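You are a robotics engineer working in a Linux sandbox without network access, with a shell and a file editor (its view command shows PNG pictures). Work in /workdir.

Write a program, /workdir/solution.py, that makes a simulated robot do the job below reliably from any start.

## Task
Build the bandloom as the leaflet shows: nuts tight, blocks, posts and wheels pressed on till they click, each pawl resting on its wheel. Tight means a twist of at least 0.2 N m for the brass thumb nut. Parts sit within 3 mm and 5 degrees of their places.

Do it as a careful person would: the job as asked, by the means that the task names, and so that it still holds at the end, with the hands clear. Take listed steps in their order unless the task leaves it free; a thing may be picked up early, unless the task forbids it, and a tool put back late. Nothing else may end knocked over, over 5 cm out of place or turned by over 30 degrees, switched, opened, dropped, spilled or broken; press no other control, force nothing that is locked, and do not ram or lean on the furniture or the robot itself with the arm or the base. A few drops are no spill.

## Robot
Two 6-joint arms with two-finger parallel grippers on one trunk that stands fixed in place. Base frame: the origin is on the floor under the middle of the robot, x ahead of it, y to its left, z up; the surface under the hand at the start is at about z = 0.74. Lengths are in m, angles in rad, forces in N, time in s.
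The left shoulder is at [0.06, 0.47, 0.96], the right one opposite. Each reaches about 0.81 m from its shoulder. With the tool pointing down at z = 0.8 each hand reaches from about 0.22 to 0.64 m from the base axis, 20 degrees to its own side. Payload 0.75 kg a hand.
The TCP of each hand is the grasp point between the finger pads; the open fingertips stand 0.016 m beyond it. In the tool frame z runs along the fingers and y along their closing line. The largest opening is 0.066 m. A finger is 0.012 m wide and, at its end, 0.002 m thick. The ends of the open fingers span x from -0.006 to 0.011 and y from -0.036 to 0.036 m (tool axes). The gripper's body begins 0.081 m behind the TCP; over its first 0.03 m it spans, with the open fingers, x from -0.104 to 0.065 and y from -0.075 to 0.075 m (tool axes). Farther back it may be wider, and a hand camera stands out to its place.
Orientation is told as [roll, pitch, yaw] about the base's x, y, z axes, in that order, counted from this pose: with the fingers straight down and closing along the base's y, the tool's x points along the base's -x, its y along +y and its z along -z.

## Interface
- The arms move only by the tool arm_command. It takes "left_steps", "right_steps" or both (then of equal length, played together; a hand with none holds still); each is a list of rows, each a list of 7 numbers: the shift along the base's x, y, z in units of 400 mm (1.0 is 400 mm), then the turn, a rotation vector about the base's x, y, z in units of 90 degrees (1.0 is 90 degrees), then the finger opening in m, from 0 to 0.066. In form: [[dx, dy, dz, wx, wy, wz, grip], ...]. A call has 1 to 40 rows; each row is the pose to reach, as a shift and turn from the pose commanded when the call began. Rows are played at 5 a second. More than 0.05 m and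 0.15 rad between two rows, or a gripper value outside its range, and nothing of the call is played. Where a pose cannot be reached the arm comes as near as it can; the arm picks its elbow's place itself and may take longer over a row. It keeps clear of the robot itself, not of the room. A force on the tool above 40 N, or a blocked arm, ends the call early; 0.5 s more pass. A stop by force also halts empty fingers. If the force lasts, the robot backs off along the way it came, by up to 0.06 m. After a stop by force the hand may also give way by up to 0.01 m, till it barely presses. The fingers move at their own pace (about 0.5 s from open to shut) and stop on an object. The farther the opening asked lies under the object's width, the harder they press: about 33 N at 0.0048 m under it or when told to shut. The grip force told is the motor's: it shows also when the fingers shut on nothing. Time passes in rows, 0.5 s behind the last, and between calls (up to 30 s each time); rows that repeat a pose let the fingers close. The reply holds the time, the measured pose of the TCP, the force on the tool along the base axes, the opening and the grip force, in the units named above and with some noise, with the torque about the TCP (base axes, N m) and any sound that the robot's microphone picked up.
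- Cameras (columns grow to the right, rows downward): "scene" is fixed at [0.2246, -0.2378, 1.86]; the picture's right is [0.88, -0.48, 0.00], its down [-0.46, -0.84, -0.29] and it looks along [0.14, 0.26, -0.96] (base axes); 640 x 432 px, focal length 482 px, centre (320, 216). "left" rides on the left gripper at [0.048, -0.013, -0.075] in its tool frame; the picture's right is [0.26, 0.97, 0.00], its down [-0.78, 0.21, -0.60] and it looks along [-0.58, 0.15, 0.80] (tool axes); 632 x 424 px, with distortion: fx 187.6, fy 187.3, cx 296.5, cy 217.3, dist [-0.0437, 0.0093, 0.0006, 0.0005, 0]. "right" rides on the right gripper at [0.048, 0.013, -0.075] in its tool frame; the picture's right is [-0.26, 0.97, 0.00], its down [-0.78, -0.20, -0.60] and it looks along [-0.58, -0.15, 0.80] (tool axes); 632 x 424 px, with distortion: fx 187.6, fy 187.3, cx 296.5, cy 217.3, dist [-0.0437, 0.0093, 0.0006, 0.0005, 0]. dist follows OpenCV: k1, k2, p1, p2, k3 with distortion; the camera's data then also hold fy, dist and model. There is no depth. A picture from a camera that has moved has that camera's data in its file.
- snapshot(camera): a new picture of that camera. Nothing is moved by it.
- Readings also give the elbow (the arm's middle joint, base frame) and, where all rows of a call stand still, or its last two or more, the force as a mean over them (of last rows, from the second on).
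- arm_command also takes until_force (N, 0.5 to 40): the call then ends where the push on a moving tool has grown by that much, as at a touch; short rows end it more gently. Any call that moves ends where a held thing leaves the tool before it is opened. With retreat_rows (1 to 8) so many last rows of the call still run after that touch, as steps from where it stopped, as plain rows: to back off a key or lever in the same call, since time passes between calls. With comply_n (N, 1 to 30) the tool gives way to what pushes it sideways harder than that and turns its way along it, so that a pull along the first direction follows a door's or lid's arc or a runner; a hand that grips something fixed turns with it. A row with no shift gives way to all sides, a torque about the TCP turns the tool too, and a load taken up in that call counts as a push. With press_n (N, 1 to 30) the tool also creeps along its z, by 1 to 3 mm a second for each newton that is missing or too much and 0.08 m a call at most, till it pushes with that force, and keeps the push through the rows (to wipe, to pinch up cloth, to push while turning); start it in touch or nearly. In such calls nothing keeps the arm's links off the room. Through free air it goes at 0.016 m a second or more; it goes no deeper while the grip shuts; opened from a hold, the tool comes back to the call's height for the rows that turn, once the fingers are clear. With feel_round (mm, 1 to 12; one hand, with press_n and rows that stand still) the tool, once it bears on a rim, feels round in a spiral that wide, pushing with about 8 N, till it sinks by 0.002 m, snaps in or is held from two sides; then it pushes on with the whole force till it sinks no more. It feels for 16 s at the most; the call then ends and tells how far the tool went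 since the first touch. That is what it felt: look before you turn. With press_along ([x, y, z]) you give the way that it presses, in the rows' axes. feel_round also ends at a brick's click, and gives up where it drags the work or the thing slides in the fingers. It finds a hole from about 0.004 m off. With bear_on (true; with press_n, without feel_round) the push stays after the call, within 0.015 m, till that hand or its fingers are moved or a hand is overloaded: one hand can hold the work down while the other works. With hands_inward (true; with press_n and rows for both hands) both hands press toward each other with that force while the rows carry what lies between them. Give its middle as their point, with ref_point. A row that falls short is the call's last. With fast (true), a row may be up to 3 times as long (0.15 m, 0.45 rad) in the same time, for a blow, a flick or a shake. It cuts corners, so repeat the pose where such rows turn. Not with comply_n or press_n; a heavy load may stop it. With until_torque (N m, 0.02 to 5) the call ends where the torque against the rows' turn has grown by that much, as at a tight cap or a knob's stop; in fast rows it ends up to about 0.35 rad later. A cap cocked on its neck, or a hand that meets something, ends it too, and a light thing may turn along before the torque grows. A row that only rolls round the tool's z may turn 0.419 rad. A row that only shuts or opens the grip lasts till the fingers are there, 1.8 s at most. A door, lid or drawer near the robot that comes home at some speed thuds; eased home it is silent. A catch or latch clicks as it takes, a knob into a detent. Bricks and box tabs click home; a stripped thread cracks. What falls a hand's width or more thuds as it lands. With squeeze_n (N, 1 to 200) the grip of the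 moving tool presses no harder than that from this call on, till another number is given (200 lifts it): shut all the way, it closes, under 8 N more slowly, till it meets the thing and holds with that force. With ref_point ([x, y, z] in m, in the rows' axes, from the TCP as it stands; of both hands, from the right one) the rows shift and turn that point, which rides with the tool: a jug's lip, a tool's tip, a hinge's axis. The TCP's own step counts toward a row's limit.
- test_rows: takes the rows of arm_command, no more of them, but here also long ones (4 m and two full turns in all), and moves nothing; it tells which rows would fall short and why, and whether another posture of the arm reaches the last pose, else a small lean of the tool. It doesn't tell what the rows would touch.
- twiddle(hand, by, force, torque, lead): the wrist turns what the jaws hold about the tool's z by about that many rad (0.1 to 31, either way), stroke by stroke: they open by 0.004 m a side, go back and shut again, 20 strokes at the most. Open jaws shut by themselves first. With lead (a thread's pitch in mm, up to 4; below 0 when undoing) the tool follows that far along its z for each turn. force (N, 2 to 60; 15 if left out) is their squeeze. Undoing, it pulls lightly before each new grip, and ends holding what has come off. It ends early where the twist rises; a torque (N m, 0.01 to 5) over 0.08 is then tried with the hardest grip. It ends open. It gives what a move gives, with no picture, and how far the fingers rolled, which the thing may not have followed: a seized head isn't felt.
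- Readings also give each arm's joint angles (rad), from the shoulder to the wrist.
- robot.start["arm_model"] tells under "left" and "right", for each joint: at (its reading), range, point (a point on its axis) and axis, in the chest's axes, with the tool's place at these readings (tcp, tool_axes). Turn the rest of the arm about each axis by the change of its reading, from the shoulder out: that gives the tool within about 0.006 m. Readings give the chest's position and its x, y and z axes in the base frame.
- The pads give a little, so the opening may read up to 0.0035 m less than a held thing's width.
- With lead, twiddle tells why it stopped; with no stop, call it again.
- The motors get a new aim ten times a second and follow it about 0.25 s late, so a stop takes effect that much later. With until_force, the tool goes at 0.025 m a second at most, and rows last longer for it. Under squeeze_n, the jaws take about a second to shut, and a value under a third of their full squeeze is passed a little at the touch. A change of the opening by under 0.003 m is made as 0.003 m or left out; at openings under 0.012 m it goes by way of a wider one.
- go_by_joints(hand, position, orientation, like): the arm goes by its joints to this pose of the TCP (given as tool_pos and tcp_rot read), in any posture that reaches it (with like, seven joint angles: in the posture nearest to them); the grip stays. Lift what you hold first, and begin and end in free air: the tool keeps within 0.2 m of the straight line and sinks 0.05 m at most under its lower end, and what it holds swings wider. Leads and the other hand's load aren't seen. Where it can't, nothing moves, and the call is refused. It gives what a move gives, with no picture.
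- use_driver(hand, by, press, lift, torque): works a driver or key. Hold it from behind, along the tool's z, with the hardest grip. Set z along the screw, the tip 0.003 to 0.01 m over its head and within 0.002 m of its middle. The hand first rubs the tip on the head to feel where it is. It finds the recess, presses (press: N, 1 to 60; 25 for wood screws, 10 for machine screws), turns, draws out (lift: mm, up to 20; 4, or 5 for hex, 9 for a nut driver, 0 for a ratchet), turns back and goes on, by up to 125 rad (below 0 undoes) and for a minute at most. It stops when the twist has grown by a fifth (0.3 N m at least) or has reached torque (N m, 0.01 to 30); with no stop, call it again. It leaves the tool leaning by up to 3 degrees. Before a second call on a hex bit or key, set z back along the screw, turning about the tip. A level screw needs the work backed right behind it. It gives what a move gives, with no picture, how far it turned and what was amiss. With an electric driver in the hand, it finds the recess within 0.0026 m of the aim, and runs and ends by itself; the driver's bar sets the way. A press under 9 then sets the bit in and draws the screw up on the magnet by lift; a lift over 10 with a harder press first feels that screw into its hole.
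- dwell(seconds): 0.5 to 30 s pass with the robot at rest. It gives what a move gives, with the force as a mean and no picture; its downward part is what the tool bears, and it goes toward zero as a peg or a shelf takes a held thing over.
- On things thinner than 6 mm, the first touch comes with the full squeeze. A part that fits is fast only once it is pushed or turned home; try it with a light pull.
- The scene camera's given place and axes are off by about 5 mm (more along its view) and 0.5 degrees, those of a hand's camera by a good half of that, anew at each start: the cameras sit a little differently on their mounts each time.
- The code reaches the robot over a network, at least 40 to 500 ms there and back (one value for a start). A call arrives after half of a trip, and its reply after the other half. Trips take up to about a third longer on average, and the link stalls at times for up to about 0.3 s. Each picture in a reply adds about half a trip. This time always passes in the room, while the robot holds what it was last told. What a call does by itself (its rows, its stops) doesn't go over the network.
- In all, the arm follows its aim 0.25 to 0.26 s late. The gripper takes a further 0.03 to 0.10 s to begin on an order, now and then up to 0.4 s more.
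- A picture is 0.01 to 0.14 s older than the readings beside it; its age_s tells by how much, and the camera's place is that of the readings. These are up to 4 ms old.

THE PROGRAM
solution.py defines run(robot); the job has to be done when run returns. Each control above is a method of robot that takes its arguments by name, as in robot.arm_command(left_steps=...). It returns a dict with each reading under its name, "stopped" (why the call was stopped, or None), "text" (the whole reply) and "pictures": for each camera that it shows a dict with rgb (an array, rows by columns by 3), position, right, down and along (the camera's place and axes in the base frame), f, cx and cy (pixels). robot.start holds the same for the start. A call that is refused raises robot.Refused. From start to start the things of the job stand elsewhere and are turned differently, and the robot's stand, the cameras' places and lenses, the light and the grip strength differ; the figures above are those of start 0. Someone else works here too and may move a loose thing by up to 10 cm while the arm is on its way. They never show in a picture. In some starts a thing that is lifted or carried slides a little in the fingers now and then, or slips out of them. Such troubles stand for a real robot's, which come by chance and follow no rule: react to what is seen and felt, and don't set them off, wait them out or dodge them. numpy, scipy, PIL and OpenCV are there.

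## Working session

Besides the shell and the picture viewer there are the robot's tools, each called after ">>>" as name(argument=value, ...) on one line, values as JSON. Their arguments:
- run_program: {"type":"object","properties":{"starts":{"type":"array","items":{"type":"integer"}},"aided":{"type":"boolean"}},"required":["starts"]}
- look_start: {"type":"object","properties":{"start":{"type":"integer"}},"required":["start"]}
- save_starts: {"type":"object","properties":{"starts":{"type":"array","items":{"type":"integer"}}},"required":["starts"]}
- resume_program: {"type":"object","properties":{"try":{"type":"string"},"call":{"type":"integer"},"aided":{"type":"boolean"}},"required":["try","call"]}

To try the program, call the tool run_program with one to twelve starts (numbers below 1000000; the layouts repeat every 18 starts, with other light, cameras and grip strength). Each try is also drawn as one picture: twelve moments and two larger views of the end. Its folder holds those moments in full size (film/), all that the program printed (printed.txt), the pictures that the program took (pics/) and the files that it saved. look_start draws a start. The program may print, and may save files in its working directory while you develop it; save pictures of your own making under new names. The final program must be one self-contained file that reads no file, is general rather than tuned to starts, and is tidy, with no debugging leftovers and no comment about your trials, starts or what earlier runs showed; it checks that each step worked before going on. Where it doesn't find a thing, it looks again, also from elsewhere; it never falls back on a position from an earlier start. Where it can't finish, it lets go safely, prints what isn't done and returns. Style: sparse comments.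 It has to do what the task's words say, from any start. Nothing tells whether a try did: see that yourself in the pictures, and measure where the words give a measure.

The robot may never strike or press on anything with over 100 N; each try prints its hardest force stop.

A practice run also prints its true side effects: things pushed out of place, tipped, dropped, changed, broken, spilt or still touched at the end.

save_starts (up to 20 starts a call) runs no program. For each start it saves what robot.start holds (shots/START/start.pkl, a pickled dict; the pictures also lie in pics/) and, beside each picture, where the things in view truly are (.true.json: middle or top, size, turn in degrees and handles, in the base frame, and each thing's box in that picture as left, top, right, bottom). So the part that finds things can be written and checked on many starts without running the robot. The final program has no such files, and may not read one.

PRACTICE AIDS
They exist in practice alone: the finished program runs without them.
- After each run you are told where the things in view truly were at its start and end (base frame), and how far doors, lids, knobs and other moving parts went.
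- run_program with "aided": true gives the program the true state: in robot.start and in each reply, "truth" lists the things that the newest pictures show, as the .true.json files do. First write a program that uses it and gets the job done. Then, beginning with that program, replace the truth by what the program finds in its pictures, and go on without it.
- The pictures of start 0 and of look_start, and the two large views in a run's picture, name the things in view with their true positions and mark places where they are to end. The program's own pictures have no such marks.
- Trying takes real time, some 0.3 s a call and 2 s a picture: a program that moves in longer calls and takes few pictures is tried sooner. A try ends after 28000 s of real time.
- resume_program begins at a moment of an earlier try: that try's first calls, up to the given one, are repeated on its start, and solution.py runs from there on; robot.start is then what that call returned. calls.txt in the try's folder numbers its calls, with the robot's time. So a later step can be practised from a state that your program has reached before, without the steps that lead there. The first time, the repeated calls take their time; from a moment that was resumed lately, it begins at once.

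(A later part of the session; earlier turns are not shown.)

```bash
cd /workdir; cat src/i_eyes.py
```

```text
# ---------------------------------------------------------------- moving about and looking

LEANS = [(0, 0, 0)] + [(t * np.cos(a), t * np.sin(a), 0) for t in (0.3, 0.6, 0.85) for a in np.arange(8) * PI / 4]
STANCES = (expm(LEANS)[:, None] @ ROUND[::2, :3, :3] @ DOWN).reshape(-1, 3, 3)
RESTING, HELD = (0.001, 0.001, 0.0004, 0.02, 0.02, 0.04), (0.0015, 0.0003, 0.0012, 0.02, 0.05, 0.02)
NEAR, FAR = np.array([0.24, -0.56]), np.array([0.77, 0.84])


class Mishap(Exception):
    """Something did not go as meant."""


class Stuck(Mishap):
    """No grasp will do."""


class Blocked(Mishap):
    """No route will do."""


class Eyes:
    """The arms with their cameras, and what is known of the table. The mat is the first of the things."""

    def __init__(self, robot):
        self.robot, self.heard = robot, []
        self.arms = [Arm(robot, side, self.heard) for side in ('left', 'right')]
        self.things, self.loom, self.still, self.duds, self.scene = [], [], [], [], None
        self.rng, self.failures, self.trying, self.shunned = np.random.default_rng(0), 0, None, []

    @property
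    def base(self):
        return self.loom[0]

    @property
    def held(self):
        return [arm.held for arm in self.arms if arm.held][:1]

    def other(self, arm):
        return self.arms[arm.sign > 0]

    def loose(self, kind=None):
        return [t for t in self.things if t.kind in ([kind] if kind else KINDS) and t not in self.loom and not t.in_hand]

    def room(self, *without, arm=None, floor=TABLE):
        return Room([t for t in self.things if t not in without and not t.in_hand], self.other(arm).solids() if arm else (), floor)

    def scenery(self):
        return self.things + [Thing(LIMBS[shape], T) for arm in self.arms for shape, T in [(RAIL, arm.tool())] + hand_solids(arm.tool(), arm.gap)[1:]]

    def check(self, arm):
        """After a move: notes where the held part is, and whether it is still there."""
        thing = arm.held
        if thing:
            thing.T = arm.tool() @ arm.hold
            if arm.gap < 0.6 * arm.width or 'left the tool' in str(arm.stopped):
                thing.T = rested(thing.kind, thing.T, self.things)
                arm.held, arm.load, arm.stopped, thing.in_hand, thing.lost = None, 0.0, 'empty', False, True
                raise Mishap(f'the {thing.kind.name} slipped out')
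        if arm.stopped:
            raise Mishap(f'the {arm.side} arm stopped: {arm.stopped}')

    def travel(self, arm, T, grip=None, floor=TABLE, first=False):
        """Takes the tool to T; unless this arm has to go first, the other one makes way if need be."""
        arm.bias, arm.unsure, arm.watching, arm.gap = np.eye(4), True, False, arm.gap if grip is None else grip
        path = route(arm, arm.joints(T), self.room(arm=arm, floor=floor))
        if path is None and not first:
            self.park(self.other(arm), first=True)
            return self.travel(arm, T, grip, floor, True)
        if path is None:
            raise Blocked(f'no way for the {arm.side} arm')
        arm.glide(path, grip=grip)
        self.check(arm)
        if norm((arm.tool() - T)[:3, 3]) > 0.009 and norm(arm.force) < 12:
            log('say', 'ADRIFT', arm.side, mm(diff(arm.tool(), T)))  #dbg
            arm.aim, arm.adrift = arm.q + arm.lead(arm.q, 0), 1.0
            self.line(arm, T)

    def line(self, arm, T, speed=0.01, **how):
        arm.glide(list(arm.joints(between(arm.tool(), T, np.array([0.5, 1])))), speed, **how)
        self.check(arm)

    def settle(self, arm, T, tolerance=0.0008, tries=3):
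        arm.settle(arm.joints(T), tolerance, tries)
        self.check(arm)

    def park(self, arm, floor=TABLE, first=False):
        T = pose(expm(-1.1 * arm.sign * EZ) @ DOWN, (0.18, 0.23 * arm.sign, 1.0))
        if not arm.held and norm(arm.tool()[:3, 3] - T[:3, 3]) > 0.03:
            self.travel(arm, T, None, floor, first)
        if not arm.held and arm.adrift:
            arm.go_by_joints(arm.joints(T))

    def overview(self):
        """A picture from the scene camera."""
        view = View(self.robot.snapshot(camera='scene')['pictures']['scene'])
        view.T = self.scene.T if self.scene else view.T
        view.cover([solid for arm in self.arms for solid in arm.solids()])
        return view

    def tour(self, arm, spots, count, height, seen=None, variety=0.3):
        """Pictures of the spots from so many places, with the hand above the height; `seen` adds up how well each was shown."""
        seen, views = np.zeros(len(spots)) if seen is None else seen, []
        hand = np.concatenate([apply(T, shape.corners) for shape, T in hand_solids(np.eye(4), WIDEST)])
        R, own = STANCES[self.rng.integers(len(STANCES), size=4000)], spots[np.argsort(-arm.sign * spots[:, 1])[:len(spots) * 3 // 5 + 1]]
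        xy = own[self.rng.integers(len(own), size=len(R)), :2] + self.rng.normal(0, 0.04, (len(R), 2))
        T = pose(R, np.c_[xy, height + 0.02 - (R[:, 2] @ hand.T).min(1) + self.rng.exponential(0.03, len(R)) * (height < 0.82)])
        T = T[(slack(arm.joints(T)) > 0.08) & (T[:, 0, 3] > 0.24)][:1200]
        shown, rays = arm.shows(T, spots)
        far = np.linalg.norm(rays, axis=2)
        worth = shown * (0.02 - rays[..., 2]) / far * (0.2 / far.clip(0.12)) ** 2 * min(1, len(spots) / 100 + 0.2)
        room, q, novelty = self.room(arm=arm), arm.joints(T), np.full(len(T), 1.5)
        self.park(self.other(arm))
        while len(views) < count and novelty.any():
            i = np.argmax((1 - np.exp(-worth)) @ np.exp(-seen) * novelty ** variety + 1e-9 * novelty)
            novelty[i] = 0
            if room.clearance(hand_solids(T[i], WIDEST), 0.025) >= 0.025:
                self.travel(arm, T[i], WIDEST, height)
                views.append(arm.snapshot())
                seen += worth[i] * views[-1].open_to(spots, [t.solid for t in self.loom])
                novelty = np.minimum(novelty, np.linalg.norm((q - q[i]) * (1, 1, 1, 1, 1.3, 0.5), axis=1))
        self.park(arm, height)
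        return views

    def survey(self):
        """Finds the mat and the base, calibrates the arms by them, and finds the parts."""
        for arm in self.arms:
            arm.go_by_joints(arm.joints(pose(expm(-1.1 * arm.sign * EZ) @ DOWN, (0.18, 0.23 * arm.sign, 1.0))))
        scene = self.scene = self.overview()
        mat, plate, leaflet = find_layout([scene])
        self.things = [mat, leaflet]
        spots = apply(mat.T, grid(np.arange(-0.17, 0.18, 0.04), np.arange(-0.43, 0.46, 0.04), [0.005]))
        seen, views = np.zeros(len(spots)), []
        for arm in self.arms:
            own = self.tour(arm, spots, 6, 0.86, seen, 1)
            fit_mount(arm, own)
            align_roughly(arm, [arm.locate(v) for v in own], scene, mat, plate)
            views += own
        mat, plate, _ = find_layout([scene] + [v.arm.locate(v) for v in views])
        for sigmas in ((9, 8, 7, 6, 5, 4), (4, 3, 3, 2, 2, 1.5)):
            calibrate(self.arms, [v.arm.locate(v) for v in views], scene, [mat, plate], [plate], sigmas)
        log('say', 'survey fits %.2f %.2f' % (rate(mat, views, [plate]), rate(plate, views, [])))  #dbg
        if min(rate(mat, views, [plate]), rate(plate, views, [])) < 0.47:
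            raise Mishap('the pictures do not agree on the mat and the base')
        self.loom = [max((Thing(BASE, T) for T in plate.T @ HALF_TURN), key=lambda base: rate(base, views, []))]
        self.things = [mat, leaflet, self.base] + [Thing(kind, mat.T @ T) for kind, T in FITTINGS]
        spots = apply(mat.T, grid(np.arange(-0.21, 0.24, 0.04), np.arange(-0.53, 0.66, 0.04), [0.005]))
        spots = spots[level_at(self.things, spots) < MAT + 0.005]
        seen = np.zeros(len(spots))
        views += self.tour(self.arms[1], spots[spots[:, 1] < mat.T[1, 3] + 0.1], 8, 0.835)
        views += self.tour(self.arms[0], spots[spots[:, 1] > mat.T[1, 3] - 0.1], 5, 0.86)
        for sigmas in ((3, 2, 2, 1.5, 1.2, 1), (3, 2.5, 2, 1.5, 1.5, 1.2)):
            calibrate(self.arms, views, scene, [mat, self.base] + [t for t in self.loose() if t.fit > 0.52], self.things, sigmas)
            for thing, (_, T) in zip(self.things[3:], FITTINGS):
                thing.T = mat.T @ T
            self.things = [t for t in self.things if t.merit > 0.05]
            for thing in self.loose():
                refine(thing, best_views(views + [scene], thing, self.things, 6)[0], self.things)
            find(KINDS[1:], views + [scene], self.things, NEAR, FAR)
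        for thing in self.loose():
            thing.lost = thing.merit < 0.04
        if self.lacking():
            self.search(self.lacking())
        self.still = self.loose()
        log('survey', self, views)  #dbg

    def find_loom(self, view, reach):
        """Seeks the loom within the reach of where it was, and moves it if it fits clearly better elsewhere."""
        def fitted(motion):
            loom = [Thing(t.kind, motion @ t.T) for t in self.loom]
            count, fit = adjust([(view, t) for t in loom[:3]], [loom], spread(FLAT), (4, 3, 2, 2, 1.5, 1.2), others + loom)[2].T
            return count @ fit / (count.sum() + 20), loom

        centre, others = pose(p=self.base.T[:3, 3]), [t for t in self.scenery() if t not in self.loom]
        step = 0.012 if hasattr(view, 'arm') else reach
        motions = (pose(p=box_of(reach, step))[:, None] @ centre @ turn(EZ, np.arange(-7, 8) * reach) @ inv(centre)).reshape(-1, 4, 4)
        shifts = box_of(step / 2, 0.003)
        i, j = best_of(sum(edge_scores(view, t.shape, motions @ t.T, shifts, 3, 80) for t in self.loom[:3]))
        (kept, near), (fit, far) = fitted(np.eye(4)), fitted(moved(motions[i], shifts[j]))
        loom = far if fit > kept + 0.05 else near
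        log('say', '  loom fit %.2f %.2f' % (kept, fit), mm(diff(loom[0].T, self.base.T)))  #dbg
        if hasattr(view, 'arm') or abs(loom[0].T - self.base.T)[:2].max(0) @ (0.15, 0, 0, 1) > 0.004:
            for thing, found in zip(self.loom, loom):
                thing.T = found.T

    def marks(self, views, free=()):
        return [t for t in self.things if t.kind in (SHEET, BASE) or t in free or t.kind in KINDS and not t.in_hand and not t.lost
                and min(norm(t.centre - v.T[:3, 3]) for v in views) < 0.12 + t.shape.radius]

    def align(self, views, *free):
        """Fits the views, the loom and the free things to one another. Returns how well the loom fits."""
        marks = self.marks(views, free)
        prior = spread(*[(0.0015, 0.006)] * len(views), (0.001, 0.001, 0.0002, 0.001, 0.001, 0.005), *[RESTING] * len(free))
        fits = adjust([(v, t) for t in marks for v in views], [[v] for v in views] + [self.loom] + [[t] for t in free], prior,
                      (3, 2.5, 2, 1.5, 1.2, 1), self.scenery())[2].reshape(len(marks), len(views), 2)
        for thing, (count, fit) in zip(marks, np.swapaxes(fits, 1, 2)):
            thing.fit = count @ fit / (count.sum() + 8)
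        log('look', self, views, marks)  #dbg
        count, fit = fits[[t in self.loom[:3] for t in marks]].reshape(-1, 2).T
        log('say', '  loom %d %.2f' % (count.sum(), count @ fit / (count.sum() + 1)))  #dbg
        return (count @ fit + 30) / (count.sum() + 30)

    def watch(self, arm, tools):
        """Takes the idle hand to where it sees the held part from another side, and is clear of the working arm at these poses."""
        idle, shape, n = self.other(arm), arm.held.shape, 15000
        room = Room([t for t in self.things if not t.in_hand], [solid for U in tools for solid in arm.solids(arm.joints(U))])
        P = apply(tools[1] @ arm.hold, self.rng.choice(shape.skin(shape.radius / 5), 40))
        R = expm(self.rng.normal(0, (0.7, 0.7, 0), (n, 3))) @ expm(self.rng.uniform(-PI, PI, (n, 1)) * EZ) @ DOWN
        spots = apply(idle.eye(), unit(self.rng.uniform((-0.8, -0.7, 1), (0.8, 0.7, 1), (n, 3))) * self.rng.uniform(0.11, 0.3, (n, 1)))
        T = pose(R, P.mean(0) - (R @ spots[..., None])[..., 0])
        T = T[(slack(idle.joints(T)) > 0.1) & (T[:, 2, 2] < -0.2) & (T[:, 0, 3] > 0.22)]
        outline = apply(T, np.r_[PALM_POINTS, grid([0], (-0.04, 0.04), (-0.03, 0.016))])
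        gaps = KDTree(room.middles).query(outline, distance_upper_bound=0.05)[0]
        T = T[np.minimum(gaps, outline[..., 2] - MAT).min(1) > 0.036]
        shown, rays = idle.shows(T, P)
        worth = shown * np.sum(np.cross(unit(rays), unit(P - (tools[1] @ arm.eye())[:3, 3])) ** 2, -1) / np.sum(rays ** 2, -1).clip(0.02)
        screens = [t.solid for t in self.loom if overlap(t, arm.held) > -0.15] + arm.solids(arm.joints(tools[1]))[1:-1]
        best = 2.0, None
        for i in np.argsort(-worth.mean(1))[:150]:
            if worth[i].mean() > best[0]:
                hidden = np.any([screen.hides(apply(inv(U), P), apply(inv(U), P[0] - rays[i, 0]), -0.001) for screen, U in screens], 0)
                merit = np.mean(worth[i] * ~hidden)
                if merit > best[0] and room.clearance(hand_solids(T[i], WIDEST) + idle.solids(idle.joints(T[i]))[-2:-1], 0.025) >= 0.025:
                    best = merit, T[i]
        log('say', '  watch', len(T), '%.1f' % best[0], best[1] is not None and (mm(apply(best[1], idle.eye()[:3, 3]) - P.mean(0), 0), 'lean %.2f' % angle(best[1][:3, 2], -EZ)))  #dbg
        if best[1] is not None:
            with contextlib.suppress(Blocked):
                self.travel(idle, best[1], WIDEST, first=True)
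                view = self.picture(idle)
                before = view.T
                idle.watching = orient(view, self.loom, self.scenery()) > 0.42
                idle.bias = view.T @ inv(before)

    def picture(self, arm):
        """A picture from the hand's camera, with what the other arm hides marked in it."""
        view = arm.snapshot()
        view.cover([solid for solid in self.other(arm).solids() if solid[0] in (PALM, FOREARM)])
        return view

    def look(self, arm, *free):
        """Takes pictures, and corrects by them where the hand is, the free things, and the part in the hand."""
        views = [self.picture(a) for a in (arm, self.other(arm)) if a is arm or a.watching]
        before = [t.T for t in views + list(free)]
        if arm.unsure:
            orient(views[0], self.marks(views[:1], free), self.scenery())
            arm.unsure = False
        if self.align(views, *free) < 0.42:
            for t, T in zip(views + list(free), before):
                t.T = T
            self.find_loom(views[0], 0.024)
            self.align(views, *free)
        for view, T in zip(views, before):
            view.arm.bias = view.T @ inv(T) @ view.arm.bias
        for thing in free:
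            sharpen(thing, views, self.scenery(), spread(RESTING))
        if arm.held:
            self.look_in_hand(arm, views)
        return views

    def look_in_hand(self, arm, views):
        """Fits the held part to the views; if they do not bear it out, tries how it may have slid in the fingers."""
        def possible(found):
            return found.shape.distance(apply(inv(found.T) @ tool, [TIP - 0.005 * EZ]))[0] < 0.005 and max(overlap(found, t) for t in self.loom) < 0.004

        thing, tool, scenery, sigmas = arm.held, arm.tool(), self.scenery(), (6, 5, 4, 3, 2, 1.5, 1.2, 1)
        R, T = tool[:3, :3], tool @ arm.hold
        motion = np.block([[R, np.cross(R.T, apply(T, thing.kind.centre) - apply(tool, TIP)).T], [0 * R, R]])
        if thing.kind is HEDDLE:
            # The hand's own camera looks along the heddle and cannot tell where it is held.
            motion[:3] -= 0.8 * np.outer(T[:3, 0], T[:3, 0]) @ motion[:3]
            T = lengthwise(fitted(thing, T, views, scenery, motion @ spread(HELD) @ motion.T), views, [t for t in scenery if t is not thing]) if views[1:] else T
        prior = motion @ spread(HELD) @ motion.T
        found = fitted(thing, T, views, scenery, prior, sigmas)
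        if found.fit < 0.57:
            turns = grid((0, -0.2, 0.2) if thing.kind.round or thing.kind is PAWL else (0,), np.arange(-0.64, 0.65, 0.08), [0])
            poses = tool @ pose(expm(turns), TIP) @ pose(p=-TIP) @ arm.hold
            shifts = grid(np.arange(-5, 6), [0], np.arange(-5, 6)) * 0.0025 @ R.T
            scores = sum(edge_scores(view, thing.shape, poses, shifts, 3, 80) for view in views)
            slid = [fitted(thing, moved(poses[i], shifts[np.argmax(scores[i])]), views, scenery, prior, sigmas) for i in np.argsort(-scores.max(1))[:5]]
            found = fittest([found] + [t for t in slid if t.fit > found.fit + 0.12 / len(views) and possible(t)])
        thing.T, thing.fit = thing.kind.nearest(found.T, T), found.fit
        sharpen(thing, views, scenery, prior)
        log('hold', self, views, diff(inv(tool) @ thing.T, arm.hold), thing.fit)  #dbg
        arm.hold = inv(tool) @ thing.T

    def lacking(self):
        return [kind for kind in KINDS if sum(t.kind is kind for t in self.things) < kind.count]

    def gather(self, lo, hi, count, height, level=MAT + 0.02, marks=None):
        """About so many pictures of the level between two corners, each arm taking those on its side."""
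        spots, views = grid(*[np.linspace(a, b, int((b - a) / 0.04) + 2) for a, b in zip(lo, hi)], [level]), []
        for arm in self.arms:
            side = (spots[:, 1] - 0.03) * arm.sign
            own = spots[side > -0.08 if hi[1] - lo[1] > 0.15 else np.full(len(side), side.mean() > 0)]
            views += self.tour(arm, own, int(np.ceil(count * len(own) / len(spots))), height) if len(own) else []
        for view in views:
            orient(view, marks or self.marks([view]), self.things)
        return views

    def search(self, kinds):
        """Looks over the whole table for the lacking parts of these kinds."""
        find(kinds, self.gather(NEAR, FAR, 12, MAT + 0.1) + [self.overview()], self.things, NEAR - 0.05, FAR + 0.05, 0.3, self.duds)
        log('say', 'search', [(t.kind.name, t.centre, round(t.merit, 2)) for t in self.things[-2:] if t.kind in kinds])  #dbg

    def refind(self, thing):
        """Seeks a lost thing where it was, then farther round; till then it stays an obstacle."""
        kind, views, others = thing.kind, [], [t for t in self.things if t is not thing]
        for reach, count, doubt, level in ((0.02, 4, 0, thing.centre[2]), (0.11, 5, 0.1, MAT + 0.02)):
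            lo, hi = (np.clip(thing.centre[:2] + sign * (reach + kind.shape.radius / 2), NEAR, FAR) for sign in (-1, 1))
            views += self.gather(lo, hi, count, level + 0.055 + kind.shape.radius / 4, level)
            more = others[:]
            find([kind], views + [self.overview()], more, lo - 0.05, hi + 0.05, doubt, self.duds)
            options = more[len(others):] + seek_near(thing, views, others)
            log('say', 'refind', kind.name, reach, [(t.centre, round(t.fit, 2), round(t.merit, 2)) for t in options])  #dbg
            if options:
                self.things = others + [fittest(options)]
                return
        self.things = others
        self.search([kind])

    def take_stock(self):
        """With both hands out of the way, sees what has moved since the last time, and finds whatever is lost."""
        for arm in sorted(self.arms, key=lambda arm: not arm.watching):
            self.park(arm)
        old, self.scene = self.scene, self.overview()
        self.find_loom(self.scene, 0.04)
        change = (tones(cv2.blur(self.scene.rgb, (2, 2))) - tones(cv2.blur(old.rgb, (2, 2)))) / np.float32([0.14, 0.1, 0.35])
        for thing in self.loose():
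            P = apply(thing.T, thing.shape.skin(0.004))
            P = P[self.scene.open_to(P, in_front(old, thing, self.things)) & old.open_to(P)]
            if len(P) and thing in self.still and np.mean(abs(sample(change, old.project(P))).max(1) > 1) > 0.45:
                thing.lost = True
        for thing in [t for t in self.loose() if t.lost and not self.held]:
            log('say', 'lost', thing.kind.name, thing.centre)  #dbg
            self.refind(thing)
        self.still = self.loose()
```

```bash
cd /workdir; cat src/f_find.py src/c_see.py
```

```text
# ---------------------------------------------------------------- finding parts

CELL, LAYER = 0.003, 0.007


def level_at(things, xy):
    """The height of the table, the mat, the base or a flange on it at these places."""
    xy = np.asarray(xy)[..., :2]
    z = np.full(xy.shape[:-1], TABLE)
    for t in things:
        flange = t.kind in SIDES and not t.in_hand and t.T[2, 2] > 0.999 and t.T[2, 3] > MAT + 0.01
        if flange or t.kind in (SHEET, PLATE, BASE):
            p, (lo, hi) = (xy - t.T[:2, 3]) @ t.T[:2, :2], FLANGE if flange else (t.shape.lo[:2], t.shape.hi[:2])
            z = np.where(((p > lo) & (p < hi)).all(-1), np.maximum(t.T[2, 3] + 0.0096 * flange, z), z)
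    return z


def overlap(a, b):
    """How deep two things reach into one another."""
    apart = norm(apply(a.T, a.shape.middle) - apply(b.T, b.shape.middle)) - a.shape.radius - b.shape.radius
    if apart > 0:
        return -apart
    a, b = sorted((a, b), key=lambda t: t.shape.radius)
    P = np.r_[a.shape.skin(0.004), [h.mean(0) for h in a.shape.hulls]]
    return -b.shape.distance(apply(inv(b.T) @ a.T, P)).min()


def best_views(views, thing, things, count):
    """The views that show the thing largest and clearest, with weights."""
    P = thing.shape.skin(thing.shape.radius / 2)
    P = apply(thing.T, P[::len(P) // 12 + 1] * 0.7 + thing.kind.centre * 0.3)
    rays = [P - v.T[:3, 3] for v in views]
    worth = np.array([np.minimum(v.f[0] / np.linalg.norm(ray, axis=1), 1300) * (unit(ray) @ v.T[:3, 2] > 0.4) * (0.5 - unit(ray)[:, 2]) * v.open_to(P)
                      for v, ray in zip(views, rays)])
    order = np.argsort(-worth.mean(1))[:2 * count]
    worth = np.array([worth[i] * views[i].open_to(P, in_front(views[i], thing, things)) for i in order])
    worth = worth.mean(1) * (worth > 0).mean(1)
    keep = [i for i in np.argsort(-worth)[:count] if worth[i] > 0]
    return [views[order[i]] for i in keep], worth[keep] / (worth[keep].sum() + 1e-9)


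@functools.cache
def attitudes(kind, leaning, spacing):
    """Poses in which the kind lies on the level 0 with its centre over the origin: firmly, or in any way."""
    ups = list(kind.ups if leaning else kind.ups[:max(kind.stands, 1)])
    for tilt in (0.33, 0.66) if leaning else ():
        for up, a in itertools.product(kind.ups, np.arange(0, 2 * PI, 0.35 / tilt)):
            u = swing(EZ, up) @ expm([tilt * np.cos(a), tilt * np.sin(a), 0]) @ EZ
            if (kind.same[:, :3, :3] @ u @ np.transpose(ups)).max() < np.cos(0.25):
                ups.append(u)
    poses = []
    for u in ups:
        span = 2 * PI / np.sum(kind.same[:, :3, :3] @ u @ u > 0.9999)
        yaws = np.linspace(0, span, int(span * kind.shape.radius / spacing) + 1 if span > 1 else 1, endpoint=False)
        poses.append(kind.resting(u, yaws, np.zeros((len(yaws), 2)), 0.0))
    return np.concatenate(poses)


def rate(thing, views, things):
    """Notes how well the pictures bear out the thing's edges, from 0 to 1."""
    total, count = 0.0, 0.0
    for v in views:
        e = Edges(v, thing.shape, thing.T, in_front(v, thing, things), not thing.in_hand)
        if len(e) > 2:
            good = e.match(*e.place(thing.T)[1:3], 1.3)[2]
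            total, count = total + good @ (1 + e.outline) / 2, count + np.sum(1 + e.outline) / 2
    thing.fit = total / (count + 8)
    return thing.fit


def orient(view, marks, scenery):
    """Fits a view that may be a centimetre off to the marks. Returns how well it fits; a long edge counts little more than a short one."""
    def samples():
        edges = [(t, Edges(view, t.shape, t.T, in_front(view, t, scenery))) for t in marks]
        return [(e, *e.place(t.T)[:3], (1 + e.outline) / (np.bincount(e.line)[e.line] + 15)) for t, e in edges if len(e) > 2]

    start, shifts, options, shift = view.T, grid(*[np.arange(-5, 6) * 0.0025] * 3), [], np.zeros(3)
    scores = np.zeros(len(shifts))
    for _, P, _, n, w in samples():
        bins = np.round(np.arctan2(n[::3, 1], n[::3, 0]) * 12 / PI).astype(int) % 12
        scores += view.edge_map(3)[bins, view.cells(view.project(P[::3] - shifts[:, None]))] @ w[::3]
    for _ in range(4):
        view.T = moved(start, shift)
        adjust([(view, t) for t in marks], [[view]], spread((0.003, 0.01)), (4, 3, 2.5, 2, 1.5, 1.2), scenery)
        good, total = np.sum([(e.match(uv, n, 1.3)[2] @ w, w.sum()) for e, _, uv, n, w in samples()] + [(0, 1)], 0)
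        options.append((good / total - (3 + 20 / total) * norm((view.T - start)[:3, 3]), view.T))
        scores[np.linalg.norm(shifts - shift, axis=1) < 0.004] = -np.inf
        shift = shifts[np.argmax(scores)]
    fit, view.T = max(options, key=lambda option: option[0])
    log('say', '  orient %.2f %.2f %.0f' % (options[0][0], fit, total), mm(diff(view.T, start)))  #dbg
    return fit


def fitted(thing, T, views, things, prior, sigmas=(3, 2.5, 2, 2, 1.5, 1.2), shape=None):
    """A copy of the thing, fitted to the views from the pose T on."""
    trial, things = copy.copy(thing), [t for t in things if t is not thing]
    trial.T, trial.shape = T, shape or thing.shape
    adjust([(v, trial) for v in views], [[trial]], prior, sigmas, things)
    rate(trial, views, things)
    return trial


def fittest(things):
    return max(things, key=lambda t: t.fit)


def lengthwise(thing, views, things):
    """A long thing's pose, shifted along it to where its ends and notches fit best."""
    def score(T):
        total = 0.0
        for v, screen in zip(views, screens):
            e = Edges(v, thing.shape, T, screen, not thing.in_hand)
            if len(e) > 2:
                _, uv, n, G = e.place(T)
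                total += (e.match(uv, n, 1.3)[2] - 0.35) @ (np.minimum(0.002 * abs(G @ T[:3, k]), 1) * (1 + e.outline) / 2)
        return total

    k, steps = np.argmax(thing.shape.hi - thing.shape.lo), np.arange(-9, 10) * 0.0015
    poses, screens = moved(thing.T, np.outer(steps, thing.T[:3, k])), [in_front(v, thing, things) for v in views]
    scores = np.array([score(T) for T in poses]) - (0.8 + 100 * abs(steps)) * (steps != 0)
    log('say', '  lengthwise', mm(steps[np.argmax(scores)]), '%.1f %.1f' % (scores[9], scores.max()))  #dbg
    return poses[np.argmax(scores)]


def sharpen(thing, views, things, prior):
    """Fits a toothed part anew, with its teeth."""
    for _ in range(2 if thing.kind.fine else 0):
        best = fittest(fitted(thing, T, views, things, prior, (3, 2.5, 2, 1.5, 1.2, 1), thing.kind.fine) for T in thing.T @ PHASES)
        thing.T, thing.fit = thing.kind.nearest(best.T, thing.T), best.fit


def refine(thing, views, things):
    found = fitted(thing, thing.T, views, things, spread((0.004, min(0.2, 0.008 / thing.shape.radius))))
    thing.T, thing.fit = found.T, found.fit
    return thing


def alike(kind, A, B, tolerance):
    return abs(apply(kind.nearest(A, B), kind.shape.corners) - apply(B, kind.shape.corners)).max() < tolerance


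def seek(kind, poses, shifts, views, things, tries=4, worth=lambda thing: thing.fit):
    """The best fitting thing among these poses, all near one place, and shifts of them."""
    views, weights = best_views(views, Thing(kind, poses[0]), things, 5)
    if not views:
        return None
    scores = sum(w * edge_scores(v, kind.shape, poses, shifts, 2, 40 + int(250 * kind.shape.radius)) for v, w in zip(views, weights))
    tried, found = [], []
    for i in np.argsort(-scores.max(1))[:12 * tries]:
        T = moved(poses[i], shifts[np.argmax(scores[i])])
        if len(found) < tries and not any(alike(kind, T, U, 0.006) for U in tried):
            found.append(refine(Thing(kind, T), views, things))
            tried += [T, found[-1].T]
    return max(found, key=worth)


def seek_near(thing, views, things):
    """A list with the thing in it, if the views show it shifted or tilted a little, or a pawl swung round on its pin."""
    def worth(found):
        return found.fit - 50 * max(strain(found, things) - 0.003, 0)

    kind, rng = thing.kind, np.random.default_rng(0)
    x = rng.normal(0, np.repeat([0.007 + kind.shape.radius / 8, min(0.25, 0.015 / kind.shape.radius)], 3), (2500, 6))
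    x[:, 5] *= 8 if kind is PAWL else 1
    x *= rng.random(x.shape) < np.linspace(0, 0.7, len(x))[:, None]
    poses = thing.T @ nudged(np.eye(4), np.r_[x[:1], x[x.any(1)]])
    found = seek(kind, poses, box_of(0.003, 0.003, (-0.003, 0, 0.003)), views, things, 8, worth)
    log('say', '  near', found and '%.2f %.2f' % (found.fit, worth(found)), found and mm(diff(found.T, thing.T), 0))  #dbg
    return [found] if found and worth(found) > 0.5 else []


def box_of(reach, step, heights=(0,)):
    across = np.arange(-reach, reach + step / 2, step)
    return grid(across, across, heights)


def rested(kind, T, things):
    """The pose near T in which the thing lies lowest on the table, the mat and the base."""
    centre, P = apply(T, kind.centre), apply(T, kind.shape.skin(kind.shape.radius / 8))
    P = P[P[:, 2] < P[:, 2].min() + 0.02]
    A = np.c_[np.ones(len(P)), (P - centre)[:, 1], (centre - P)[:, 0]]
    rise, a, b = linprog((1, 0, 0), -A, P[:, 2] - level_at(things, P), bounds=[(None, None)] + [(-0.3, 0.3)] * 2).x
    return nudged(pose(p=centre), np.array([0, 0, rise, a, b, 0])) @ pose(p=-centre) @ T


def grey_of(view, things):
    """The mat's tones in this view, or as its camera last saw them."""
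    mat, eye = things[0], view.arm or view
    P = apply(mat.T, grid(np.arange(-8, 9), np.arange(-21, 22), [0]) * 0.02)
    P = P[view.open_to(P, [t.solid for t in things[1:]]) & (unit(P - view.T[:3, 3]) @ view.T[:3, 2] > 0.4)]
    if len(P) > 20:
        eye.grey = np.median(tones(sample(view.rgb, view.project(P))), 0)
    return getattr(eye, 'grey', np.array([0, 0, 4.7]))


def colours(tone):
    """Two maps from tones that are relative to the mat's: red less yellow, and black."""
    warmth, green, light = np.moveaxis(tone, -1, 0)
    rose = green - 0.36 * warmth
    red = np.minimum(rose / 0.09 + 2.8 * (warmth - 0.45).clip(0), (warmth + 0.5 * light - 0.17) / 0.28)
    yellow = np.minimum(-rose / 0.09 - 0.35, (warmth - 0.33) / 0.22)
    return np.dstack([red.clip(0, 1) - yellow.clip(0, 1), (-light - warmth.clip(0)).clip(-1, 1)])


class Relief:
    """What the views agree on at each height over a part of the table: level edges (two layers), redness and darkness."""

    def __init__(self, views, things, lo, hi, top=0.09):
        self.lo, self.things = np.array(lo), things
        self.size = X, Y = (np.ceil((hi - self.lo) / (4 * CELL)) * 4).astype(int)
        ground = np.float32(grid(np.arange(X), np.arange(Y), [0]) * CELL + np.r_[lo, 0]).reshape(X, Y, 3)
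        level = np.float32(level_at(things, ground))
        ground = cv2.resize(ground, (Y // 4, X // 4), interpolation=cv2.INTER_AREA)
        sums = np.zeros((int(top / LAYER) + 1, 5, X, Y), np.float32)
        for v in views:
            picture = cv2.GaussianBlur(v.rgb.astype(np.float32), (0, 0), 0.8)
            hues, picture = colours(tones(picture) - grey_of(v, things)), np.sqrt(picture + 12) * 16
            for k, layer in enumerate(sums):
                ground[..., 2] = MAT + k * LAYER
                ray, (uv, flow) = ground - v.T[:3, 3], v.flow(ground.astype(float))
                far = np.linalg.norm(ray, axis=-1)
                w = v.open_to(ground.reshape(-1, 3)).reshape(far.shape) * (ray @ v.T[:3, 2] > 0.4 * far)
                w = w * np.minimum(v.f[0] / far, 900) * (ray[..., 2] / far) ** 2
                uv, flow, w = (cv2.resize(np.float32(x), (Y, X)) for x in (uv, flow[..., 2, :], w))
                uv += flow * (level - np.float32(MAT))[..., None]
                seen, hue = (cv2.remap(np.float32(x), uv, None, cv2.INTER_LINEAR) for x in (picture, hues))
                gx, gy = cv2.Sobel(seen, -1, 0, 1, scale=1 / 8), cv2.Sobel(seen, -1, 1, 0, scale=1 / 8)
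                a, b, c = (cv2.transform(x, np.full((1, 3), 1 / 3)) for x in (gx * gx, gy * gy, gx * gy))
                s = w * strength(0.6 * np.sqrt(a + b)) / (a + b + 1e-6)
                layer += [(b - a) * s, -2 * c * s, w * hue[..., 0], w * hue[..., 1], w]
        self.maps = sums[:, :4] / (sums[:, 4:] + 100)
        for layer in self.maps:
            layer[:2] = [cv2.GaussianBlur(x, (0, 0), 0.6) - cv2.blur(x, (13, 13)) for x in layer[:2]]
        for t in things:
            self.erase(t)

    def cells(self, P):
        return np.round(np.c_[P[:, :2] - self.lo, P[:, 2] - level_at(self.things, P)] / (CELL, CELL, LAYER)).astype(int)

    def erase(self, thing):
        """Takes a known thing's edges and colour out of the maps."""
        c = (self.cells(apply(thing.T, thing.shape.P))[:, None] + grid(*[(-1, 0, 1)] * 3)).reshape(-1, 3)
        x, y, z = c[((c >= 0) & (c < np.r_[self.size, len(self.maps)])).all(1)].T
        self.maps[z, :2, x, y] *= 0.2
        if thing.kind in KINDS + [LEAFLET]:
            mask = np.zeros(self.size, np.uint8)
            for hull in thing.shape.hulls:
                cv2.fillConvexPoly(mask, cv2.convexHull(np.int32(self.cells(apply(thing.T, hull))[:, 1::-1])), 1)
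            self.maps[:max(z, default=0) + 2, 0 if thing.kind is LEAFLET else 2:] *= 1 - cv2.dilate(mask, np.ones((3, 3)))

    def taps(self, kind, T, tint=1):
        """Where the maps should show the kind at the pose T: rows of x, y, height, map and weight."""
        s, (colour, weight, _) = kind.shape, LOOKS[kind]
        P, t = apply(T, s.P), s.T @ T[:3, :3].T
        total = np.cumsum(s.length * s.exposed * (abs(t[:, 2]) < 0.4) * np.where(np.maximum(s.N1 @ T[2, :3], s.N2 @ T[2, :3]) > 0.3, 1, 0.3))
        n = 24 + int(300 * s.radius)
        i = np.searchsorted(total, (np.arange(n) + 0.5) / n * total[-1])
        rows = [np.c_[P[i], np.full(n, k), w / n] for k, w in enumerate((t[i, 0] ** 2 - t[i, 1] ** 2, 2 * t[i, 0] * t[i, 1]))]
        Q = apply(T, s.skin(min(0.004, s.radius / 6)))
        Q = Q[np.argsort(-Q[:, 2])]
        spot, first = np.unique(np.round(Q[:, :2] / CELL), axis=0, return_index=True)
        around = (spot[:, None] + 2 * np.array([(1, 0), (-1, 0), (0, 1), (0, -1)])).reshape(-1, 2)
        around = around[~np.isin(around @ (1000, 1), spot @ (1000, 1))]
        for R, w in ((Q[first] * (1, 1, 0.8), tint * weight), (np.c_[around * CELL, np.full(len(around), 0.005)], -0.5 * tint * weight)):
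            R = R[np.linspace(0, len(R) - 1, n).astype(int)]
            rows.append(np.c_[R, np.full(n, colour), np.full(n, w / n)])
        return np.concatenate(rows)

    def support(self, thing):
        """How well the maps bear the thing out."""
        origin = thing.centre * (1, 1, 0) + level_at(self.things, thing.centre) * EZ
        rows = self.taps(thing.kind, moved(thing.T, -origin))
        x, y, z = np.round((rows[:, :3] + np.r_[origin[:2] - self.lo, 0]) / (CELL, CELL, LAYER)).astype(int).clip(0, np.r_[self.size, len(self.maps)] - 1).T
        return self.maps[z, rows[:, 3].astype(int), x, y] @ rows[:, 4]

    def places(self, kind, count, tint=1):
        """The poses of firm rest at which the maps show the kind best."""
< truncated lines 280-324 >
...   def judge(thing):
        clash = max(overlap(thing, t) for t in things if t.kind in KINDS) > 0.0035
        clash += 0.1 * sum(norm(thing.centre - p) < 0.012 for p in duds)
        thing.merit = thing.fit + relief.support(thing) - 30 * max(strain(thing, things) - 0.0025, 0) - clash - LOOKS[thing.kind][2]
        log('option', thing.kind.name, thing.T, thing.fit, relief.support(thing), thing.merit)  #dbg
        return thing

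    def accept(least):
        while options and max(t.merit for t in options) > least:
            thing = max(options, key=lambda t: t.merit)
            options.remove(thing)
            if lacking(thing.kind) > 0 and judge(thing).merit > least:
                things.append(thing)
                relief.erase(thing)

    relief, tried = Relief(views, things, lo, hi), set()
    holders = [(kind, (things[0].T @ T).reshape(-1, 4, 4)) for kind in kinds for T in HOLDERS.get(kind, ()) if lacking(kind) > 0]
    options = [seek(kind, T, box_of(0.003 * (1 + 4 * (kind.shape.radius > 0.06)), 0.003), views, things, len(T))
               for kind, T in holders if ((lo < T[0, :2, 3]) & (hi > T[0, :2, 3])).all()]
    options = [judge(t) for t in options if t]
    accept(0)
    for leaning, extra, tint, least in ((False, 2, 1, 0.1), (True, 2, 1, 0), (True, 5, 1, -0.1), (True, 5, 0.15, -0.3))[:2 + 2 * (doubt > 0)]:
        for group in ((HEDDLE, BEAM, BRACE, PLAIN, EARED), (WHEEL, NUT, BOBBIN), (POST, BLOCK, PAWL)):
            for kind in (k for k in group if k in kinds and lacking(k) > 0):
                for T, _ in relief.places(kind, lacking(kind) + extra * (1 + kind.round), tint):
                    key = (kind, leaning) + tuple(T.round(4).ravel())
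                    thing = key not in tried and seek(kind, *variants(kind, T, things, leaning), views, things, 2 + leaning)
                    tried.add(key)
                    if thing and kind in SIDES:
                        thing = fittest(refine(Thing(side, thing.T), best_views(views, thing, things, 6)[0], things) for side in SIDES)
                    options += [judge(thing)] if thing else []
            accept(max(least, -doubt))


# ---------------------------------------------------------------- pictures and edge fitting

def sample(image, uv):
    uv = np.asarray(uv, np.float32)
    flat = uv.reshape(-1, 2)
    flat = np.concatenate([flat, np.zeros((-len(flat) % 256 + 256, 2), np.float32)]).reshape(-1, 256, 2)
    out = cv2.remap(image, flat, None, cv2.INTER_LINEAR, borderMode=cv2.BORDER_REPLICATE)
    return out.reshape((-1,) + image.shape[2:])[:uv.size // 2].reshape(uv.shape[:-1] + image.shape[2:]).astype(np.float32)


def strength(g):
    g = np.maximum(g - 0.8, 0)
    return g / (g + 3.0)


class View:
    """A picture with its camera; T is the camera's pose, x to the right, y down, z along the view."""

    def __init__(self, picture):
        self.rgb = np.asarray(picture['rgb'], np.uint8)
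        u, _, v = np.linalg.svd(np.array([picture['right'], picture['down'], picture['along']]).T)
        self.T = self.told = pose(u @ v, picture['position'])
        self.f = np.array([picture['f'], picture.get('fy', picture['f'])])
        self.c = np.array([picture['cx'], picture['cy']]) - 0.5
        self.dist = np.array(picture.get('dist', np.zeros(5)), float)
        self.size = np.array(self.rgb.shape[1::-1])
        self.covered = np.zeros(self.size[::-1] // 2, bool)
        self.maps, self.arm = {}, None

    def lens(self, X):
        """Pixels of points in the camera's frame."""
        k1, k2, p1, p2 = self.dist[:4].tolist()
        z = np.maximum(X[..., 2], 1e-3)
        x, y = X[..., 0] / z, X[..., 1] / z
        r2 = np.minimum(x * x + y * y, 6)
        k = 1 + r2 * (k1 + k2 * r2)
        return np.stack([x * k + 2 * p1 * x * y + p2 * (r2 + 2 * x * x),
                         y * k + p1 * (r2 + 2 * y * y) + 2 * p2 * x * y], -1) * self.f + self.c

    def project(self, P):
        return self.lens((np.asarray(P) - self.T[:3, 3]) @ self.T[:3, :3])

    def flow(self, P):
        """Pixels of the points, and how they move for a metre along each world axis."""
        uv = self.project(P[..., None, :] + np.eye(4, 3, -1) * 1e-5)
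        return uv[..., 0, :], (uv[..., 1:, :] - uv[..., :1, :]) * 1e5

    def cells(self, uv):
        """Flat indices into the half-size maps; whatever is out of the picture falls on their rim."""
        w, h = self.size // 2
        return np.clip(uv[..., 1] * 0.5 + 0.25, 0, h - 1).astype(np.int32) * w + np.clip(uv[..., 0] * 0.5 + 0.25, 0, w - 1).astype(np.int32)

    def cover(self, solids, grow=2):
        """Marks the (shape, pose) pairs as hiding what is behind them."""
        mask = self.covered.astype(np.uint8)
        for shape, T in solids:
            for hull in shape.hulls:
                P = apply(T, hull)
                P = ((P[:, None] + np.linspace(0, 1, 5)[:, None, None, None] * (P - P[:, None])).reshape(-1, 3) - self.T[:3, 3]) @ self.T[:3, :3]
                P = P[P[:, 2] > 0.3 * np.hypot(P[:, 0], P[:, 1])]
                if len(P) > 2:
                    outline = cv2.convexHull((self.lens(P) / 2).astype(np.int32))
                    cv2.fillConvexPoly(mask, outline, 1)
                    cv2.polylines(mask, [outline], True, 1, 2 * grow)
        self.covered, self.maps = mask > 0, {}

    def open_to(self, P, others=(), covers=True):
        """Which points are in the picture and not behind the hand or the given (shape, pose) pairs."""
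        uv = self.project(P)
        ok = ((uv > 3) & (uv < self.size - 4)).all(-1) & ~(self.covered.ravel()[self.cells(uv)] & covers)
        for shape, T in others:
            back, i = inv(T), np.flatnonzero(ok)
            if len(i):
                ok[i] = ~shape.hides(apply(back, P[i]), apply(back, self.T[:3, 3]))
        return ok

    def edge_map(self, reach):
        """Half-size maps of edge strength within reach, above that of the neighbourhood, for twelve directions."""
        if reach not in self.maps:
            tone = cv2.GaussianBlur(np.sqrt(self.rgb.astype(np.float32) + 12) * 16, (0, 0), 0.7)
            gx, gy = cv2.Sobel(tone, -1, 1, 0, scale=1 / 8), cv2.Sobel(tone, -1, 0, 1, scale=1 / 8)
            a, b, c = (cv2.transform(x, np.full((1, 3), 1 / 3)) for x in (gx * gx, gy * gy, gx * gy))
            level, way = strength(0.6 * np.sqrt(a + b)), (cv2.phase(a - b, 2 * c) * (127.9 / PI)).astype(np.uint8)
            disc = cv2.getStructuringElement(cv2.MORPH_ELLIPSE, (2 * reach + 1,) * 2)
            maps = []
            for i in range(12):
                x = level * cv2.LUT(way, np.exp(5 * np.cos(np.arange(256) * PI / 128 - i * PI / 6) - 5).astype(np.float32))
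                x = cv2.GaussianBlur(cv2.resize(cv2.dilate(x, disc), self.size // 2, interpolation=cv2.INTER_AREA), (0, 0), 0.3 * reach + 0.1)
                x = (x - 0.7 * cv2.blur(x, (4 * reach + 7,) * 2)) * ~self.covered
                x[[0, -1]], x[:, [0, -1]] = 0, 0
                maps.append((127 * x).astype(np.int8).ravel())
            self.maps[reach] = np.array(maps)
        return self.maps[reach]


def facing(shape, eye):
    """Which edge samples are outlines or creases seen from the eyes, given in the shape's frame."""
    a, b = (eye.astype(np.float32) @ N.T.astype(np.float32) - (shape.P * N).sum(1).astype(np.float32) for N in (shape.N1, shape.N2))
    return a * b < 0, (np.minimum(a, b) > 0.002) & ~shape.smooth


def edge_scores(view, shape, poses, shifts, reach, count=40):
    """For each pose and each shift of it: the mean edge strength along the shape's edges."""
    maps, (w, h) = view.edge_map(reach), view.size // 2
    shifts, scores = np.c_[shifts, np.ones(len(shifts))].T.astype(np.float32), []
    for part in np.array_split(poses, len(poses) * max(count * shifts.shape[1], 4 * len(shape.P)) // 400000 + 1):
        if not len(part):
            continue
        outline, crease = facing(shape, apply(inv(part), view.T[:3, 3]))
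        total = np.cumsum((outline + np.float32(0.5) * crease) * (shape.length * shape.exposed).astype(np.float32), axis=1)
        i = np.array([np.searchsorted(t, (np.arange(count) + 0.5) / count * t[-1]) for t in total])
        R = np.swapaxes(part[:, :3, :3], 1, 2)
        uv, flow = view.flow(shape.P[i] @ R + part[:, None, :3, 3])
        t = ((shape.T[i] @ R)[..., None, :] @ flow)[..., 0, :]
        bins = np.round(np.arctan2(t[..., 0], -t[..., 1]) * 12 / PI).astype(np.int32) % 12
        motion = (np.concatenate([flow, uv[..., None, :] + 0.5], -2) / 2).reshape(-1, 4, 2).astype(np.float32)
        u, v = (np.clip(motion[..., k] @ shifts, 0, n - 1).astype(np.int32) for k, n in enumerate((int(w), int(h))))
        v *= int(w)
        v += u
        v += bins.reshape(-1, 1) * maps.shape[1]
        scores.append(maps.take(v).reshape(len(part), count, -1).sum(1, dtype=np.int32))
    return np.concatenate(scores) / np.float32(127 * count)


class Edges:
    """The edge samples of one shape that one view can show."""

    def __init__(self, view, shape, T, others=(), covers=True, spacing=2.5):
        self.view = view
        eye = apply(inv(T), view.T[:3, 3])
        outline, crease = facing(shape, eye)
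        i = np.flatnonzero((outline | crease) & shape.exposed)
        P = apply(T, shape.P[i])
        span = np.linalg.norm(view.project(P + shape.T[i] @ T[:3, :3].T * shape.length[i, None]) - view.project(P), axis=1)
        keep = np.diff(np.floor(np.r_[0, np.cumsum(np.minimum(span, spacing))] / spacing)) > 0
        i, P = i[keep], P[keep]
        ok = view.open_to(P, others, covers)
        ok[ok] = ~shape.hides(shape.P[i[ok]], eye)
        i = i[ok]
        self.outline, self.line, self.P, self.T = outline[i], shape.line[i], shape.P[i], shape.T[i]

    def __len__(self):
        return len(self.P)

    def place(self, T):
        """World points, their pixels, the edge normals there, and the motion along them for a metre along each world axis."""
        P = apply(T, self.P)
        uv, flow = self.view.flow(P)
        t = unit(((self.T @ T[:3, :3].T)[:, None] @ flow)[:, 0])
        n = np.stack([-t[:, 1], t[:, 0]], 1)
        return P, uv, n, (flow @ n[..., None])[..., 0]

    def contrast(self, uv, n, offsets):
        """Steepness of the picture across each sample at evenly spaced offsets, and its brightness there."""
        step = offsets[1] - offsets[0]
        k = max(1, int(round(0.75 / step)))
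        grid = uv[:, None] + n[:, None] * (offsets[0] + step * np.arange(-k, len(offsets) + k))[:, None]
        along = np.stack([n[:, 1], -n[:, 0]], 1)[:, None] * 0.8
        tone = (sample(self.view.rgb, grid + along) + sample(self.view.rgb, grid - along)) / 2
        joined = ((self.line[1:] == self.line[:-1]) & (abs(np.diff(uv, axis=0)).max(1) < 14))[:, None, None].astype(np.float32)
        total, count = tone.copy(), np.ones((len(tone), 1, 1), np.float32)
        total[1:] += tone[:-1] * joined
        total[:-1] += tone[1:] * joined
        count[1:] += joined
        count[:-1] += joined
        total /= count
        g = (total[:, 2 * k:] - total[:, :-2 * k]) / (2 * k * step)
        return np.sqrt((g * g).mean(2)), total[:, k:-k].mean(2)

    def match(self, uv, n, sigma):
        """For each sample: the offset of the picture's edge along the normal, the trust in it, and how well it fits."""
        step = 0.5 if sigma < 2.1 else 1.0 if sigma < 5 else 2.0
        k = int(np.ceil((2.2 * sigma + 1) / step))
        s = np.arange(-k, k + 1) * step
        g, tone = self.contrast(uv, n, s)
        a, b, c = g[:, :-2], g[:, 1:-1], g[:, 2:]
        at = s[1:-1] + step * np.clip(0.5 * (c - a) / np.maximum(2 * b - a - c, 1e-6), -0.5, 0.5)
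        w = (b >= a) * (b > c) * strength(8 * b / np.sqrt(tone[:, 1:-1] + 12)) * np.exp(-0.5 * (at / sigma) ** 2)
        total = w.sum(1)
        return (w * at).sum(1) / (total + 1e-9), total / (total + 0.25), w.max(1)


class Thing:
    def __init__(self, kind, T):
        self.kind, self.shape, self.T = kind, kind.shape, T
        self.in_hand, self.lost, self.fit, self.merit = False, False, 1.0, 1.0

    @property
    def centre(self):
        return apply(self.T, self.kind.centre)

    @property
    def solid(self):
        return self.shape, self.T


def in_front(view, thing, things):
    """The solids that may hide a part of the thing."""
    others = [t for t in things if t is not thing and t.kind is not SHEET]
    rays = np.array([apply(t.T, t.shape.middle) for t in [thing] + others]) - view.T[:3, 3]
    far, radii = np.linalg.norm(rays, axis=1), np.array([t.shape.radius for t in [thing] + others])
    cone = np.arcsin(np.minimum(radii / far, 1)) + PI * (radii > far)
    near = (angle(rays, rays[0]) < cone + cone[0]) & (far - radii < far[0] + radii[0])
    return [t.solid for t, close in zip(others, near[1:]) if close]


def spread(*sizes):
    """The covariance of independent motions, each given as (shift, turn) or as six numbers."""
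    return np.diag(np.concatenate([np.repeat(s, 6 // len(s)) for s in sizes]) ** 2 + 1e-14)


def adjust(pairs, groups, prior, sigmas, scenery=(), offset=0.0):
    """Moves each group of views and things as one body until the edges of the (view, thing) pairs fit.

    prior is the covariance of the groups' motions, offset how far they have moved already.
    Returns that motion, its covariance, and each pair's count of samples and mean fit.
    """
    trust, x = np.linalg.inv(prior), np.zeros(6 * len(groups)) + offset
    for k, sigma in enumerate(sigmas):
        if k % 3 == 0:
            edges = [Edges(v, t.shape, t.T, in_front(v, t, scenery), not t.in_hand) for v, t in pairs]
        origins = [getattr(g[0], 'centre', g[0].T[:3, 3]) for g in groups]
        H, b, fits = trust.copy(), -trust @ x, np.zeros((len(pairs), 2))
        for (view, thing), e, fit in zip(pairs, edges, fits):
            if len(e) < 3:
                continue
            P, uv, n, G = e.place(thing.T)
            r, w, good = e.match(uv, n, sigma)
            fit[:] = len(e), np.average(good, weights=1 + e.outline)
            signs = [(i, (thing in g) - (view in g)) for i, g in enumerate(groups) if (thing in g) != (view in g)]
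            if signs:
                J = np.concatenate([s * np.c_[G, np.cross(P - origins[i], G)] for i, s in signs], 1)
                cols = np.concatenate([6 * i + np.arange(6) for i, _ in signs])
                shared = np.bincount(e.line, w)[e.line] * (0.02 + (G * G).sum(1) * 0.00012 ** 2)
                w = w * (0.6 + 0.4 * e.outline) / (0.25 * sigma ** 2 + shared)
                H[np.ix_(cols, cols)] += (J.T * w) @ J
                b[cols] += J.T @ (w * r)
        step = np.linalg.solve(H, b) * (1.25 if k < len(sigmas) - 1 else 1)
        x += step
        for g, origin, s in zip(groups, origins, step.reshape(-1, 6)):
            motion = nudged(pose(p=origin), s) @ pose(p=-origin)
            for member in g:
                member.T = motion @ member.T
    return x, np.linalg.inv(H), fits
```

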